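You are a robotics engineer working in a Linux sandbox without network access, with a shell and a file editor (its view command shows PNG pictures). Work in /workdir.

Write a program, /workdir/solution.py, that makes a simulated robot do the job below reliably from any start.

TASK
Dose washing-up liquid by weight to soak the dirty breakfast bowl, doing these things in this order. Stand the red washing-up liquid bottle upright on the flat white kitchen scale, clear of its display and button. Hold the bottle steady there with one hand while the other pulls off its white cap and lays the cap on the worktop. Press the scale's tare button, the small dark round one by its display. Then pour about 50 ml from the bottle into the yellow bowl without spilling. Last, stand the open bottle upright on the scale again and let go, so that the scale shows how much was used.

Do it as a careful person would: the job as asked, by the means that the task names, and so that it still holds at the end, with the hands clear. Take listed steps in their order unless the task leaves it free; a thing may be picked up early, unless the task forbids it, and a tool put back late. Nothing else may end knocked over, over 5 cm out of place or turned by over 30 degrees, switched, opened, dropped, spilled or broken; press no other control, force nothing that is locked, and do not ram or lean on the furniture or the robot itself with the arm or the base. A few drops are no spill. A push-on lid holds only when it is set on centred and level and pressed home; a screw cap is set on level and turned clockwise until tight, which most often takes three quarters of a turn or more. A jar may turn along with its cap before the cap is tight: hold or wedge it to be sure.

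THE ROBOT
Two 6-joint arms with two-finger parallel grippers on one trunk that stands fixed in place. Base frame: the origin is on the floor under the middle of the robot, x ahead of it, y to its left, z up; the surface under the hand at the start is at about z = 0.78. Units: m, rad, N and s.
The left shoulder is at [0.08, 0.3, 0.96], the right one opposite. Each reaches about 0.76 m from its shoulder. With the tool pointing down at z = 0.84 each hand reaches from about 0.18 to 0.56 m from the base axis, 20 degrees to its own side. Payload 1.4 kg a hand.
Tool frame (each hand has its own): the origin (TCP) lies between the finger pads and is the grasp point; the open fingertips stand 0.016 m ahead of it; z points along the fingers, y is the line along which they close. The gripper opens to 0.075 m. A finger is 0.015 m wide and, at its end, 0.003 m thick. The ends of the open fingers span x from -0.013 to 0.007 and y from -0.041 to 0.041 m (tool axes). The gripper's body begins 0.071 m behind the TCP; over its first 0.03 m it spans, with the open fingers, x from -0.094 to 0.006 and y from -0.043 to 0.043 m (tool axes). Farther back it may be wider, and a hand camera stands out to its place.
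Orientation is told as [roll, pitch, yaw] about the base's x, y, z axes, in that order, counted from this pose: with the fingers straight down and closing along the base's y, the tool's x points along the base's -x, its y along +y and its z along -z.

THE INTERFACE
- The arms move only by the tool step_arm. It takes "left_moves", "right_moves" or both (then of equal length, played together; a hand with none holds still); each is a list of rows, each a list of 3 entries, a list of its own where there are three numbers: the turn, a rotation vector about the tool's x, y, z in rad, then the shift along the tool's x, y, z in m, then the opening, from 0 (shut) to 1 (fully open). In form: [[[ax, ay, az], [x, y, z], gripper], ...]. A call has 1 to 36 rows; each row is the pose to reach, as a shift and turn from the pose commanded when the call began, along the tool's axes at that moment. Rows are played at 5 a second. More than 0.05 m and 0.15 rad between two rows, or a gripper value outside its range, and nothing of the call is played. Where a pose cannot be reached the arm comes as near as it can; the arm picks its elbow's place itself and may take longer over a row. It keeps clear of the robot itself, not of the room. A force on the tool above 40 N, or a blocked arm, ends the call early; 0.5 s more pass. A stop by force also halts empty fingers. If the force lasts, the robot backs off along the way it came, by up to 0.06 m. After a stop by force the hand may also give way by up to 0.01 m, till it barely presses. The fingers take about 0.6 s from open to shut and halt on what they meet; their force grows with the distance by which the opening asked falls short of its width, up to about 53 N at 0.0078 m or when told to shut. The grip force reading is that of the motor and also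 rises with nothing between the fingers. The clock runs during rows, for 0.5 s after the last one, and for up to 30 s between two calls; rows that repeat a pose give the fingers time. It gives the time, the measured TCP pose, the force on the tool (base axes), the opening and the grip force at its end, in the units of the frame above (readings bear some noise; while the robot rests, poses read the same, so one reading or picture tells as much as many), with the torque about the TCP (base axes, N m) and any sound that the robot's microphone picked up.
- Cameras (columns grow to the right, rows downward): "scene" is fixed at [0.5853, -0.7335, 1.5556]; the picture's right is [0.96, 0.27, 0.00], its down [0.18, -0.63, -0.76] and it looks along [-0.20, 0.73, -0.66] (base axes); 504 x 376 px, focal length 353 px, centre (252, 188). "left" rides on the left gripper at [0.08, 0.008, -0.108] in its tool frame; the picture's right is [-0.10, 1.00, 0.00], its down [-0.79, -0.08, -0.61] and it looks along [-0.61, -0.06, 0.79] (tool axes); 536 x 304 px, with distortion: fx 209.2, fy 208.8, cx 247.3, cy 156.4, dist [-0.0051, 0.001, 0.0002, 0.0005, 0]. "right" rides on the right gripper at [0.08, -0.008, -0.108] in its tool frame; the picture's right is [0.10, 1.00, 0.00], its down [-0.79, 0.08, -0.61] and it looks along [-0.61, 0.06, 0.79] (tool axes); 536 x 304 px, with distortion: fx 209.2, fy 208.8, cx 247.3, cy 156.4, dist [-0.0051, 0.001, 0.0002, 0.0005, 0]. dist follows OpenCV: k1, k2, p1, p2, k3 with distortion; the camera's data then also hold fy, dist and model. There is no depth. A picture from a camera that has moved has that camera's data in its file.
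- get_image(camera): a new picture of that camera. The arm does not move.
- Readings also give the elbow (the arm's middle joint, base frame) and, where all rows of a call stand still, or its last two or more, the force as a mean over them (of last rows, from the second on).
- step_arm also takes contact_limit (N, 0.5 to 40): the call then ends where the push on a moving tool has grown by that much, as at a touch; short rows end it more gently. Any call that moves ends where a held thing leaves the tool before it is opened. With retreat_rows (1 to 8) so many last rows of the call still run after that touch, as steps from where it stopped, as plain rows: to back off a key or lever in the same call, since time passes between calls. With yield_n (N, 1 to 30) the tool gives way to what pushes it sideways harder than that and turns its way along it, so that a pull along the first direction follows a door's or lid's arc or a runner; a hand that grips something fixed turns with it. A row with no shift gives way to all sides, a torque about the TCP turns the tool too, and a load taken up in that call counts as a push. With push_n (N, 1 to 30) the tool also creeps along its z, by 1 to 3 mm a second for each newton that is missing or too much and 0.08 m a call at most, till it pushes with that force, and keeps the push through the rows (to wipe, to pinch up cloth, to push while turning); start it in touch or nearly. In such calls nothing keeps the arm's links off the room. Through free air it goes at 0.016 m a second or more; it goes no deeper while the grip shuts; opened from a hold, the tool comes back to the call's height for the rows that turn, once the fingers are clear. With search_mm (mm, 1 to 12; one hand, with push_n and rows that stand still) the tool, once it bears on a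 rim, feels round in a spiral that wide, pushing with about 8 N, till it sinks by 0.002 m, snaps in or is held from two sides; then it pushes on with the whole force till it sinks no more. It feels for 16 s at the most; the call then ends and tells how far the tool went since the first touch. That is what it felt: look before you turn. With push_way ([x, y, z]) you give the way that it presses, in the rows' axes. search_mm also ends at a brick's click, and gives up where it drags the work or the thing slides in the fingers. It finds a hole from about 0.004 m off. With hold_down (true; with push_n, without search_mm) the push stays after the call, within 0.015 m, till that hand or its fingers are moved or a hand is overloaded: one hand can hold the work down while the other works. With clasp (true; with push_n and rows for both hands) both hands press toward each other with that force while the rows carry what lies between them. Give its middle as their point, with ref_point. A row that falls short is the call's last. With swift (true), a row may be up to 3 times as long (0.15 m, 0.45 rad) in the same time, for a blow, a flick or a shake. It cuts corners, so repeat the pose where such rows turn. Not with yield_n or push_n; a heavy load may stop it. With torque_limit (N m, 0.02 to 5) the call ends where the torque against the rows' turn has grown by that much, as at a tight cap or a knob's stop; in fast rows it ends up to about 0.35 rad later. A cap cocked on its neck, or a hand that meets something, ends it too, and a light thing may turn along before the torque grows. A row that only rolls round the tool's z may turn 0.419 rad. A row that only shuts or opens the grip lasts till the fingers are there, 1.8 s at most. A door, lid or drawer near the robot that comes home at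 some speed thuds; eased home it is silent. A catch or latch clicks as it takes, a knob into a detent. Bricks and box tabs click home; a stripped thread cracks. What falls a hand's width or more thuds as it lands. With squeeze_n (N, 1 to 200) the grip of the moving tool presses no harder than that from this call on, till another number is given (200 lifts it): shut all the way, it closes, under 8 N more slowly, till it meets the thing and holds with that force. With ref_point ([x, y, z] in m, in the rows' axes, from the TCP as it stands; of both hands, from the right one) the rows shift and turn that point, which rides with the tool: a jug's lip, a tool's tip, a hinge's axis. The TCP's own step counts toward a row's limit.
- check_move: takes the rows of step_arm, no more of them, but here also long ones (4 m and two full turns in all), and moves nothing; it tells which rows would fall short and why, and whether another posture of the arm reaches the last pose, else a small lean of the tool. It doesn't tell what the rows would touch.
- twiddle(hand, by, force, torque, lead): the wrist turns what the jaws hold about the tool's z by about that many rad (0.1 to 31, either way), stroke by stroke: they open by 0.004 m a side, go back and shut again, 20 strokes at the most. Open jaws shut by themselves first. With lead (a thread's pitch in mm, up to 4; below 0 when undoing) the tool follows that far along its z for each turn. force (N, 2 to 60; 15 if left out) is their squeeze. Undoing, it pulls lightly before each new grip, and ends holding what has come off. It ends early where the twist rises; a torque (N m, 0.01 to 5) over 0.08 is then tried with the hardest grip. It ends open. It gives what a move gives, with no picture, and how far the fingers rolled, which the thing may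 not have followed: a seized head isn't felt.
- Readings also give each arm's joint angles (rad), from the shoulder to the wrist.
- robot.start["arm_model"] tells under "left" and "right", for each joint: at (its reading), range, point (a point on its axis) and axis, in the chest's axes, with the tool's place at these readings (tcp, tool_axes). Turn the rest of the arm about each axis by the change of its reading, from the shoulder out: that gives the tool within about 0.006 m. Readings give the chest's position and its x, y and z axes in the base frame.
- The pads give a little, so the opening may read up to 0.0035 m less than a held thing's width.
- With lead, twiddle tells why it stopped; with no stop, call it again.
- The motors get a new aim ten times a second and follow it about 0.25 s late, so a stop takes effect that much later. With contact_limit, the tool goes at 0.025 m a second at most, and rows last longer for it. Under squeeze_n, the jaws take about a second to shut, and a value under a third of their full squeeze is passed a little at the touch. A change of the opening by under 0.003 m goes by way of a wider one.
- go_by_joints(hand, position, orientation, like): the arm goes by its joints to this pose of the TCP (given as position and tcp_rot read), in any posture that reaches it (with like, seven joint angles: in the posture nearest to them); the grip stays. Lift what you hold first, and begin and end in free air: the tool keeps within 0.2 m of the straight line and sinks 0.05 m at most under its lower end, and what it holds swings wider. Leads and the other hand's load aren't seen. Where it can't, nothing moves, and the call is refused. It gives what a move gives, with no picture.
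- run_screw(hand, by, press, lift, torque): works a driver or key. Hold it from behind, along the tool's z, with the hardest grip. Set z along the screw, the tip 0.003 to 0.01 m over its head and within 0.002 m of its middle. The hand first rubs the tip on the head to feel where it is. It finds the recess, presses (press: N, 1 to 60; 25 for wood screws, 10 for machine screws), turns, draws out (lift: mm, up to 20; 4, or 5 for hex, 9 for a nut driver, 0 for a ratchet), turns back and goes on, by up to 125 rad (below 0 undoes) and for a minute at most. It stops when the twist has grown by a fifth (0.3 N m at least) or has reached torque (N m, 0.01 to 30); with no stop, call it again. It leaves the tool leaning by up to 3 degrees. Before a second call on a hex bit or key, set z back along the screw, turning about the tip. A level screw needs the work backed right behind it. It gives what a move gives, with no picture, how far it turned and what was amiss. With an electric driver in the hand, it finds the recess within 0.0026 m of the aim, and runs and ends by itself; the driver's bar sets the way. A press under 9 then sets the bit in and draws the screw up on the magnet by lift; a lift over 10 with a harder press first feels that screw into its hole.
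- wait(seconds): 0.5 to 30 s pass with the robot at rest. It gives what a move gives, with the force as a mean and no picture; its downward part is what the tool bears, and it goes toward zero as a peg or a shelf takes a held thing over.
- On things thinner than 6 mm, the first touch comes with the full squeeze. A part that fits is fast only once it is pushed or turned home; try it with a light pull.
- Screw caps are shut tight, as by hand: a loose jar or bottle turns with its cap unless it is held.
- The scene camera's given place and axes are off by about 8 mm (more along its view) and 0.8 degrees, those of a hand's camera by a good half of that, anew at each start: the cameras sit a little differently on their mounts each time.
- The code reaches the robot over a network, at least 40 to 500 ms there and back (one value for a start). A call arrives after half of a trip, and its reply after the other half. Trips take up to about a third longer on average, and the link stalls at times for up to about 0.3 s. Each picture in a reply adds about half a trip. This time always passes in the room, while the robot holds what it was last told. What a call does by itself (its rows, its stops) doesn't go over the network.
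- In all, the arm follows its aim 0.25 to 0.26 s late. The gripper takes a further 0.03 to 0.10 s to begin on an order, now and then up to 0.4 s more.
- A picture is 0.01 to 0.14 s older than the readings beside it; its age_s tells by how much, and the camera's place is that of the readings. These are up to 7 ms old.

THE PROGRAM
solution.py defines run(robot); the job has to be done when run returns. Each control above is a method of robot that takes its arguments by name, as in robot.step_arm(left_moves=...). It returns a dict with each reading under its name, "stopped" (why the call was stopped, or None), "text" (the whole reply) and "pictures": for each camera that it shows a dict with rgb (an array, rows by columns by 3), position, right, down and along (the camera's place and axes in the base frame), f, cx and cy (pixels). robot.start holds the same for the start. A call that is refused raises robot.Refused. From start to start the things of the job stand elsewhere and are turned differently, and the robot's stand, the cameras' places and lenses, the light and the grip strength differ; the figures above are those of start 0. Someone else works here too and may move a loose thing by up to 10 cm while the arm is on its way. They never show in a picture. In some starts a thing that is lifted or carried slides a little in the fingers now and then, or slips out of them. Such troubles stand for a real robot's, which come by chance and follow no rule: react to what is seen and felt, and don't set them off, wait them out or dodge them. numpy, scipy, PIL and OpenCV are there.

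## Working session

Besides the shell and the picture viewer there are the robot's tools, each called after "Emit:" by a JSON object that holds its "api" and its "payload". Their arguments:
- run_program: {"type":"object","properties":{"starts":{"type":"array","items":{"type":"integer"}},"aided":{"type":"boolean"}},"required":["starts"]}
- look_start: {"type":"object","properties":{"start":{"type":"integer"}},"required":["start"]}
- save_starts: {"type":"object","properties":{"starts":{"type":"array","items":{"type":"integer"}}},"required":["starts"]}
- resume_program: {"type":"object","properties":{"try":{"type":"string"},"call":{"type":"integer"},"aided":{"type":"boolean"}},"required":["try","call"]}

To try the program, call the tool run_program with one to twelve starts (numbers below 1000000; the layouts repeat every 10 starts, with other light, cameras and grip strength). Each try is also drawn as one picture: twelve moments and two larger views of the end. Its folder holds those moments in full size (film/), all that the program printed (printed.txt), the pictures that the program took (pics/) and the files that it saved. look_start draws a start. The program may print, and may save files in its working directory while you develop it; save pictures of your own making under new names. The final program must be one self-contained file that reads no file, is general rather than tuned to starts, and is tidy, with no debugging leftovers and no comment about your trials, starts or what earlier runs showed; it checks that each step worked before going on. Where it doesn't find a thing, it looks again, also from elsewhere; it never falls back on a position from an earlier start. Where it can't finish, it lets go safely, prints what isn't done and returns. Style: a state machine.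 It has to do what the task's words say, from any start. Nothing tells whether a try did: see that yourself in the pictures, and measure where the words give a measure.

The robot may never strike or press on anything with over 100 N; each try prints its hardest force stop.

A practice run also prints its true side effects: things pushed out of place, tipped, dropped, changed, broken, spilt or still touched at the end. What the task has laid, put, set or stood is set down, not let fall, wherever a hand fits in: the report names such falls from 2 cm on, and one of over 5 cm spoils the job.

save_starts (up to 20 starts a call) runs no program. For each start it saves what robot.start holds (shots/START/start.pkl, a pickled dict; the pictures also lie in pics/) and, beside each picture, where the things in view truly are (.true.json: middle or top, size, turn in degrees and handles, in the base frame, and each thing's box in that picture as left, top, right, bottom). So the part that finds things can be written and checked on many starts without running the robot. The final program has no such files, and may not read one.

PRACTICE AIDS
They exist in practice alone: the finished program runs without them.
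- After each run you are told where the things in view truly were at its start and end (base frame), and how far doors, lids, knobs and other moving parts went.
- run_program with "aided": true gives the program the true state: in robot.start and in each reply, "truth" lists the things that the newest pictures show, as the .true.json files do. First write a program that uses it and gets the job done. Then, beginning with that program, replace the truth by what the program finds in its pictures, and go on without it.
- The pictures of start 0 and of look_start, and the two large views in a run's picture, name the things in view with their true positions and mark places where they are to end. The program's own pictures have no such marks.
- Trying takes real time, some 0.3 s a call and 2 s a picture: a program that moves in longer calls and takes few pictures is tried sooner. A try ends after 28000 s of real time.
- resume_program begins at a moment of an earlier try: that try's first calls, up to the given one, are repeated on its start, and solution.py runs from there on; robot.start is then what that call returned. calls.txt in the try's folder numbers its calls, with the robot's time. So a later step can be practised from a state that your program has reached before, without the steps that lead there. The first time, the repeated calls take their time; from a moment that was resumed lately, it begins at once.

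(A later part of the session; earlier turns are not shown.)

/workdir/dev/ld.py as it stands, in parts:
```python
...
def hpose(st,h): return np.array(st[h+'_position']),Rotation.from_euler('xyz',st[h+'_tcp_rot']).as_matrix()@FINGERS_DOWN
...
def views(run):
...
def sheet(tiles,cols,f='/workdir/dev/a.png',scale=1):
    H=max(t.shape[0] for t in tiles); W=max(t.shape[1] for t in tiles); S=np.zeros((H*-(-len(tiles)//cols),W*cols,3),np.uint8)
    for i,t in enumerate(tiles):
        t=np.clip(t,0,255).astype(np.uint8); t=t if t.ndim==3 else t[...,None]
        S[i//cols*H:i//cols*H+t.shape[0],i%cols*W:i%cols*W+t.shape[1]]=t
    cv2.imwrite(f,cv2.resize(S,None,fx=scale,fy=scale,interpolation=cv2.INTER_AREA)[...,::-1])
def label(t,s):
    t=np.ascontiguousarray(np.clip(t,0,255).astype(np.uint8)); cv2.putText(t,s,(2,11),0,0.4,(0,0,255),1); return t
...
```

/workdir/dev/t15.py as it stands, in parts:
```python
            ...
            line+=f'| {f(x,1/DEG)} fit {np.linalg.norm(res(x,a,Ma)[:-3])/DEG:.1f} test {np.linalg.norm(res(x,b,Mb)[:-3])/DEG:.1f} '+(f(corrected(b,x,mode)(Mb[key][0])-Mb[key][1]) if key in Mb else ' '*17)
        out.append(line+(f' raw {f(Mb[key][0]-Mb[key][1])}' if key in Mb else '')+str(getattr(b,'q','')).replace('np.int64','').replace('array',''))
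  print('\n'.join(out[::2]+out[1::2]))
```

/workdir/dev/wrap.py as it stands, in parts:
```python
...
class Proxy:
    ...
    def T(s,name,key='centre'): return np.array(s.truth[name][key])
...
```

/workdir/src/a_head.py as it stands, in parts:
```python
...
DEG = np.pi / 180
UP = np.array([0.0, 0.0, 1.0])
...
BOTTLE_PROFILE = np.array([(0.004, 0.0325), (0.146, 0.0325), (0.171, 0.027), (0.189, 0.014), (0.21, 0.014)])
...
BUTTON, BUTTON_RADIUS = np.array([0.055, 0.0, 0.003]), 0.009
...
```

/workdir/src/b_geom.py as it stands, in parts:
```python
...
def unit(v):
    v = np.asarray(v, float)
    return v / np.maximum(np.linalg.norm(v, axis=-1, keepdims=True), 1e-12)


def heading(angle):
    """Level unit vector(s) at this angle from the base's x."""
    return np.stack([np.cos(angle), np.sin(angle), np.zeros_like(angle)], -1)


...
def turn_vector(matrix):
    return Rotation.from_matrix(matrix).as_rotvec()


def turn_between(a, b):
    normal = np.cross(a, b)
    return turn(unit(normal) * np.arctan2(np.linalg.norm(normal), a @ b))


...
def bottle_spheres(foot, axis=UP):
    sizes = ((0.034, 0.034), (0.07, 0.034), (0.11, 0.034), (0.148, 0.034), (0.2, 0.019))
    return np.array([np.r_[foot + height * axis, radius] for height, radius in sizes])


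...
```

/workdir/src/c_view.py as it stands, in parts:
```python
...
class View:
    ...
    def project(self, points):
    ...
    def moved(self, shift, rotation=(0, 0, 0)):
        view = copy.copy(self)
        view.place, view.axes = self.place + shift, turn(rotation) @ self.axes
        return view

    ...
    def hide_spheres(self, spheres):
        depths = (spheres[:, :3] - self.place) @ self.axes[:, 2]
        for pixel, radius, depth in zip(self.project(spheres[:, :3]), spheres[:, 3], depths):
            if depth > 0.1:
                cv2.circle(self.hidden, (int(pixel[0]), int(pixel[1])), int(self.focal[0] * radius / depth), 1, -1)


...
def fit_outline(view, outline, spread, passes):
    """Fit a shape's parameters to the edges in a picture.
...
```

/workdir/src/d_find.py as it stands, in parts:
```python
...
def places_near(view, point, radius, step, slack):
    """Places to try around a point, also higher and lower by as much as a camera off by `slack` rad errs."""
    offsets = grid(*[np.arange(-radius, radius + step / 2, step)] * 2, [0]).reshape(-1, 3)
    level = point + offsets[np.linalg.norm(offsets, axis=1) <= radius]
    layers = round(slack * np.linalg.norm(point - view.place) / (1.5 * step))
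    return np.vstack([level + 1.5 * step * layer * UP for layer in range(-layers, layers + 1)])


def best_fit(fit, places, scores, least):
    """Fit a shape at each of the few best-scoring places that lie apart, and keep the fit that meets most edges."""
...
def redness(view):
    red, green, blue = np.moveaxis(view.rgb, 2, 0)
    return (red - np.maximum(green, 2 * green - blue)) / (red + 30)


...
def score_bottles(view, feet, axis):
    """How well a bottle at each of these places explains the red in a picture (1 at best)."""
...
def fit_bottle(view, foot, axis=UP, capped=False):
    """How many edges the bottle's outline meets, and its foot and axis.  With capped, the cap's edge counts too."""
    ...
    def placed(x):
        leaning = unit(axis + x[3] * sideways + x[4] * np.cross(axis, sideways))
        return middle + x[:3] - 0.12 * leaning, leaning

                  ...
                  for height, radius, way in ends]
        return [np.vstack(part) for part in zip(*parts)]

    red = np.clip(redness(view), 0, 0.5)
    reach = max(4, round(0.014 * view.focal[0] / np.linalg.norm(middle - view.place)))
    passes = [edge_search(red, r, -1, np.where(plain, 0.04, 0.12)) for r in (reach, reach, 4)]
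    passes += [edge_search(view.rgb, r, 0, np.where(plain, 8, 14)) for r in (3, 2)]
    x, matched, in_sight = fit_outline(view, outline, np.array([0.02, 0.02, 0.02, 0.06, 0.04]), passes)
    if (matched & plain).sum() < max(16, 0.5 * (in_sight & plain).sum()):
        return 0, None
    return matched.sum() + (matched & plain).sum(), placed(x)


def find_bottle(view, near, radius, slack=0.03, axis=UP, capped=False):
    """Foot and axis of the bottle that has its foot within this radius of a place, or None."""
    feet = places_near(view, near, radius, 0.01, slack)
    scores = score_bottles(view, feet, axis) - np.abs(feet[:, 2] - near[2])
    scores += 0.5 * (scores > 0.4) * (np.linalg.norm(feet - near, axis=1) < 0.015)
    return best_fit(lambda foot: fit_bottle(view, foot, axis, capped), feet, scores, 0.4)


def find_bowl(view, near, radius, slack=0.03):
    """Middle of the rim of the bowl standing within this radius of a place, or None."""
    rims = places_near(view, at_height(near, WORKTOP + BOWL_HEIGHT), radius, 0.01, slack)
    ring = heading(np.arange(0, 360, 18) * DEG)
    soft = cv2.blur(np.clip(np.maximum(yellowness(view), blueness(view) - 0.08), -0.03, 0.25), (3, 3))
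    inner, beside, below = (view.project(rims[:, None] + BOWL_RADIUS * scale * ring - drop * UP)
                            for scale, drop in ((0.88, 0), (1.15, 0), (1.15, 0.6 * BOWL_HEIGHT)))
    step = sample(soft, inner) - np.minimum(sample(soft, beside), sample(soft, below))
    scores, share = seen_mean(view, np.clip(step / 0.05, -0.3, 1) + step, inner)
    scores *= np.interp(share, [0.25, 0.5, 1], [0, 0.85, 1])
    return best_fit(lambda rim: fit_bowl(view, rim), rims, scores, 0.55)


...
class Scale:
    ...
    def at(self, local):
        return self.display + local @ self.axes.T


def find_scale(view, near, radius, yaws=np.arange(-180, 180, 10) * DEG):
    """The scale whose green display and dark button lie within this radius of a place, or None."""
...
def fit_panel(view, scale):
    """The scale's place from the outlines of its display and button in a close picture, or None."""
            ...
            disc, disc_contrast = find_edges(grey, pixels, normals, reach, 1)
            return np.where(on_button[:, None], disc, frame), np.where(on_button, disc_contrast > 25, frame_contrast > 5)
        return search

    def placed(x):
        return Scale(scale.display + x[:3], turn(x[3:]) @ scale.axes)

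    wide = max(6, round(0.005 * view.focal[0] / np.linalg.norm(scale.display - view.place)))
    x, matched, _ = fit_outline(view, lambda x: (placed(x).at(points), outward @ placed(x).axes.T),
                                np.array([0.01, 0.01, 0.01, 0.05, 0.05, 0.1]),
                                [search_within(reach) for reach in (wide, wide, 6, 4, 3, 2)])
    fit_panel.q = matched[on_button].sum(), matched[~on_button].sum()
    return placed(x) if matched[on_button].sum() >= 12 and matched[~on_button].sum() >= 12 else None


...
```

View /workdir/dev/a.png

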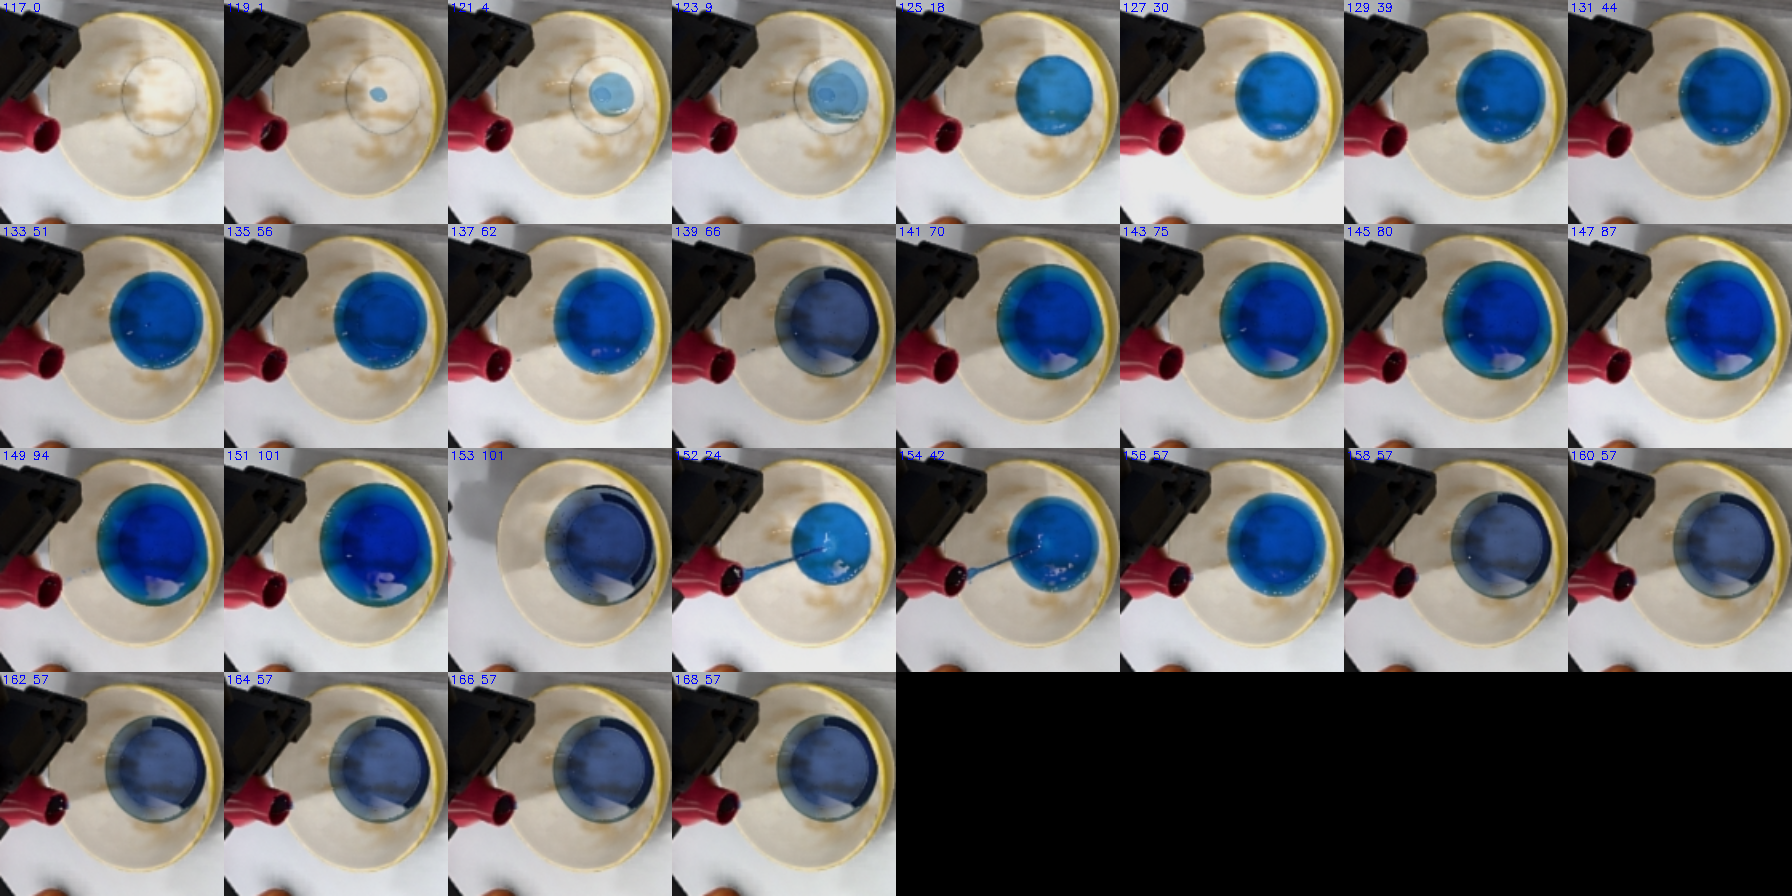

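```bash
cd /workdir && python3 - <<'E'
s=open('src/d_find.py').read()
a=s.index('def find_bottle'); b=s.index('def find_bowl')
s=s[:a]+'''def find_bottle(view, near, radius, slack=0.03, axis=UP, capped=False):
    """Foot and axis of the bottle that has its foot within this radius of a place, or None."""
    sideways = unit(np.cross(axis, view.place - near))
    for leaning in (unit(axis + lean * sideways) for lean in (0, slack, -slack)):
        feet = places_near(view, near + 0.12 * (axis - leaning), radius, 0.01, slack)
        scores = score_bottles(view, feet, leaning) - np.abs(feet[:, 2] - near[2])
        found = best_fit(lambda foot: fit_bottle(view, foot, leaning, capped),
                         np.vstack([near, feet]), np.r_[1, scores], 0.35)
        if found:
            return found
    return None


'''+s[b:]
s=s.replace('''    if (matched & plain).sum() < max(16, 0.5 * (in_sight & plain).sum()):
        return 0, None
    return matched.sum() + (matched & plain).sum(), placed(x)
''','''    found, plain_edges = placed(x), (matched & plain).sum()
    fit_bottle.q = plain_edges, (in_sight & plain).sum(), score_bottles(view, found[0][None], found[1])[0]
    if plain_edges < max(16, 0.5 * (in_sight & plain).sum()) or score_bottles(view, found[0][None], found[1]) < 0.35:
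        return 0, None
    return matched.sum() + plain_edges, found
''')
open('src/d_find.py','w').write(s)
E
python3 dev/t18.py | sed 's/np.int64//g' | awk 'NR>3 && NR<=12'
cat > dev/t20.py <<'E'
exec(open('/workdir/dev/ld.py').read())
V={v.n:v for v in views('007_start14')}; tiles=[]
Rg=V[106].tool[1]
for n in (112,116,118,122,128,113,129):
    v=V[n]; p,R=hpose(v.d['state'],'right'); ax=R@Rg.T@UP; foot=p-.105*ax
    if v.cam=='left':
        r=find_bottle(v,foot,.05,.08,ax)
        print(n,r and ((r[0]+.21*r[1]-foot-.21*ax)*1e3).round(1),r and (r[1]-ax)/DEG)
        if r: fit_bottle(v,*r)
    else:
        v.hide_spheres(bottle_spheres(foot,ax)); r=find_bowl(v,np.array([.436,-.183,0]),.12); print(n,r)
    print(fit_bottle.q)
    img=label(v.rgb*(1-.3*v.hidden[...,None]),str(n)); P,E,U,x=fit_outline.dbg
    for a,u in zip(P,U): cv2.circle(img,(int(a[0]+.5),int(a[1]+.5)),1,(0,255,0) if u else (0,0,255),-1)
    tiles.append(img)
print(find_bowl([v for v in views('005_start14') if v.n==7][0],np.array([.436,-.183,0]),.12))
sheet(tiles[1:],3)
E
python3 dev/t20.py
```

```text
13 err [ 3.  -2.6 -2.4] tilt [ 3.  -5.6] tool [-18.7  -4.6  46.4] 0.56
13 none ((6), (16), np.float64(0.2567103697866615))
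13 none ((14), (33), np.float64(-0.014889095528031459))
31 err [4.4 3.  0.8] tilt [-4.5 -2.2] tool [-4.5  3.8 70.1] 0.21
31 err [4.3 3.  1. ] tilt [-4.4 -2.3] tool [-4.7  3.8 70. ] 0.31
31 err [4.3 3.  1. ] tilt [-4.4 -2.3] tool [-4.7  3.8 70.1] 0.25
34 err [ 3.8 -0.3  0. ] tilt [-4.3 -2.2] tool [-7.9 -3.5 47. ] 0.63
34 err [ 3.7 -0.2 -0.5] tilt [-4.4 -2. ] tool [-7.5 -3.5 46.9] 0.15
34 err [ 3.8 -0.3 -0.7] tilt [-4.5 -1.8] tool [-7.3 -3.5 47.1] 0.64
112 None None
(np.int64(24), np.int64(35), np.float64(-0.3381510228364006))
116 [20.5 -0.9  6.3] [ 6.0402 -0.8264  2.9591]
(np.int64(19), np.int64(28), np.float64(0.490831422744474))
118 None None
(np.int64(10), np.int64(30), np.float64(-0.01158012835992639))
122 None None
(np.int64(9), np.int64(21), np.float64(-0.897683177880971))
128 None None
(np.int64(8), np.int64(37), np.float64(-0.07754234930230555))
113 [ 0.441  -0.1597  0.8662]
(np.int64(8), np.int64(37), np.float64(-0.07754234930230555))
129 [ 0.441  -0.1602  0.8652]
(np.int64(8), np.int64(37), np.float64(-0.07754234930230555))
None
```

View /workdir/dev/a.png

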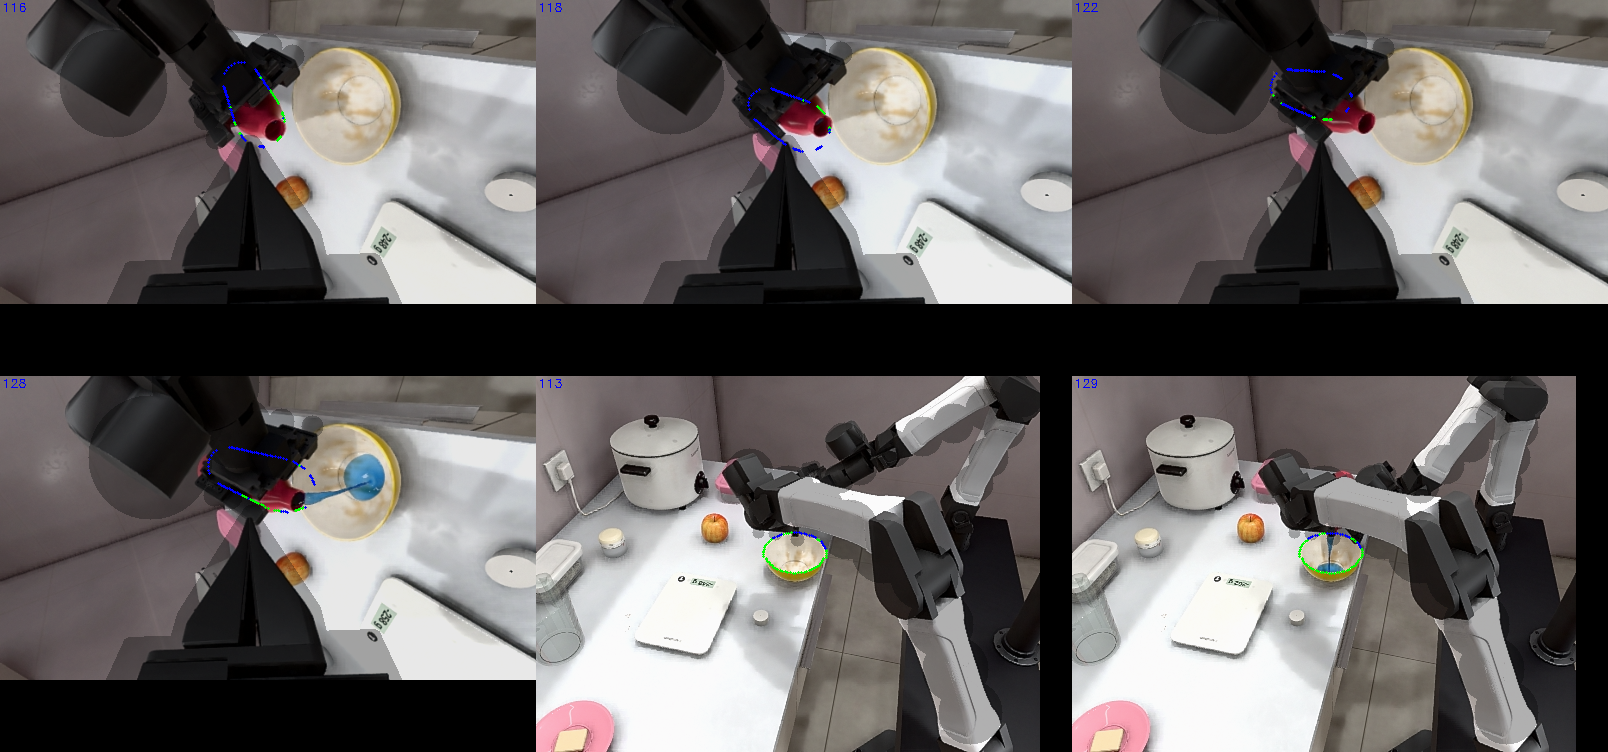

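```bash
cd /workdir && cat dev/t12.py && python3 - <<'E'
s=open('src/d_find.py').read()
s=s.replace('''def find_bowl(view''','''def aligned_on_neck(view, foot, axis):
    """The view, turned so that the neck of a bottle at a known place lies where the picture shows it, or None."""
    ring = heading(np.arange(0, 360, 20) * DEG) @ turn_between(UP, axis).T

    def silhouette(profile):
        mask = np.zeros_like(view.hidden)
        circles = [view.project(foot + height * axis + radius * ring) for height, radius in profile]
        for pair in zip(circles, circles[1:]):
            cv2.fillConvexPoly(mask, cv2.convexHull(np.vstack(pair).round().astype(np.int32)), 1)
        return mask

    neck, reach = silhouette(BOTTLE_PROFILE[2:]), 40
    around = cv2.dilate(neck, np.ones((11, 11))) * (1 - silhouette(BOTTLE_PROFILE))
    if not around.any():
        return None
    red = np.pad(np.clip(redness(view) / 0.4, 0, 1) ** 2, reach)
    scores = cv2.matchTemplate(red, neck / neck.sum() - around / around.sum(), cv2.TM_CCORR)
    _, score, _, shift = cv2.minMaxLoc(scores)
    middle = foot + 0.19 * axis
    shown = np.r_[(view.project(middle) + shift - reach - view.centre) / view.focal, 1]
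    correction = turn_between(unit(view.axes @ shown), unit(middle - view.place))
    aligned_on_neck.q = score, np.array(shift) - reach
    return view.moved(0, turn_vector(correction)) if score > 0.45 else None


def find_bowl(view''',1)
s=s.replace("    x, matched, _ = fit_outline(view, lambda x: (placed(x).at(points), outward @ placed(x).axes.T),\n                                np.array([0.01, 0.01, 0.01, 0.05, 0.05, 0.1]),\n                                [search","    x, matched, in_sight = fit_outline(view, lambda x: (placed(x).at(points), outward @ placed(x).axes.T),\n                                       np.array([0.01, 0.01, 0.01, 0.05, 0.05, 0.1]),\n                                       [search")
s=s.replace("    return placed(x) if matched[on_button].sum() >= 12 and matched[~on_button].sum() >= 12 else None","    framed = matched[~on_button].sum() >= max(14, 0.6 * in_sight[~on_button].sum())\n    return placed(x) if framed and matched[on_button].sum() >= 9 else None")
open('src/d_find.py','w').write(s)
E
cat > dev/t20.py <<'E'
exec(open('/workdir/dev/ld.py').read())
V={v.n:v for v in views('007_start14')}; tiles=[]
Rg=V[106].tool[1]
for n in (112,116,118,122,128):
    v=V[n]; p,R=hpose(v.d['state'],'right'); ax=R@Rg.T@UP; foot=p-.105*ax
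    w=aligned_on_neck(v,foot,ax); print(n,aligned_on_neck.q,find_bowl(v,np.array([.436,-.183,0]),.1,.06),find_bowl(w,np.array([.436,-.183,0]),.1,.06))
for n in (81,94):
    v=V[n]; s=fit_panel(v,find_scale(v,np.array([.64,-.076,.798]),.06,np.arange(-10,11,5)*DEG)); c=v.project(s.at(BUTTON)).astype(int)
    img=label(cv2.resize(v.rgb,None,fx=8,fy=8,interpolation=cv2.INTER_CUBIC),''); P,E,U,x=fit_outline.dbg
    for a,e,u in zip(P,E,U): cv2.circle(img,(int(a[0]*8+4),int(a[1]*8+4)),2,(0,255,0),-1); cv2.circle(img,(int(e[0]*8+4),int(e[1]*8+4)),2,(255,0,0),-1)
    tiles.append(img[c[1]*8-200:c[1]*8+200,c[0]*8-300:c[0]*8+200])
sheet(tiles,2)
E
python3 dev/t20.py
```

```text
exec(open('dev/ld.py').read())
f=lambda a: '      none     ' if a is None else ' '.join(f'{x*1e3:4.0f}' for x in a)
for r in G1:
    V=views(r); T=truth(V[0].start)
    for v in V[:3]:
        t=time.time(); sl=0.02 if v.cam=='scene' else 0.08; C=np.array([.5,0,WORKTOP])
        b=find_bottle(v,C,0.5,sl); t1=time.time(); w=find_bowl(v,C,0.5,sl); t2=time.time(); s=find_scale(v,C,0.4); t3=time.time()
        print(f'{v.start:2d} {v.cam:5s} bottle',f(b and b[0]+.105*b[1]-T['bottle']),'| bowl',f(None if w is None else w-T['bowl']-.034*UP),'| scale',f(s and s.at(SCALE_MIDDLE*0)-T['scale']-[0,-.086,.009]),s and round(turn_vector(s.axes)[2]/DEG),round(float(find_scale.score),2),f'{t1-t:.1f} {t2-t1:.1f} {t3-t2:.1f}')
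112 (0.7456230521202087, array([-6,  1])) [ 0.447  -0.1878  0.854 ] [ 0.4454 -0.1819  0.848 ]
116 (0.8585881590843201, array([-8,  3])) [ 0.4472 -0.1879  0.8537] [ 0.443  -0.1805  0.8456]
118 (0.8376808166503906, array([-9,  4])) [ 0.4472 -0.1882  0.8532] [ 0.4418 -0.18    0.8444]
122 (0.7785932421684265, array([-8,  6])) [ 0.4474 -0.1883  0.8532] [ 0.4398 -0.1821  0.8444]
128 (0.6163208484649658, array([-8,  6])) [ 0.4474 -0.1882  0.8534] [ 0.4398 -0.1821  0.8443]
```

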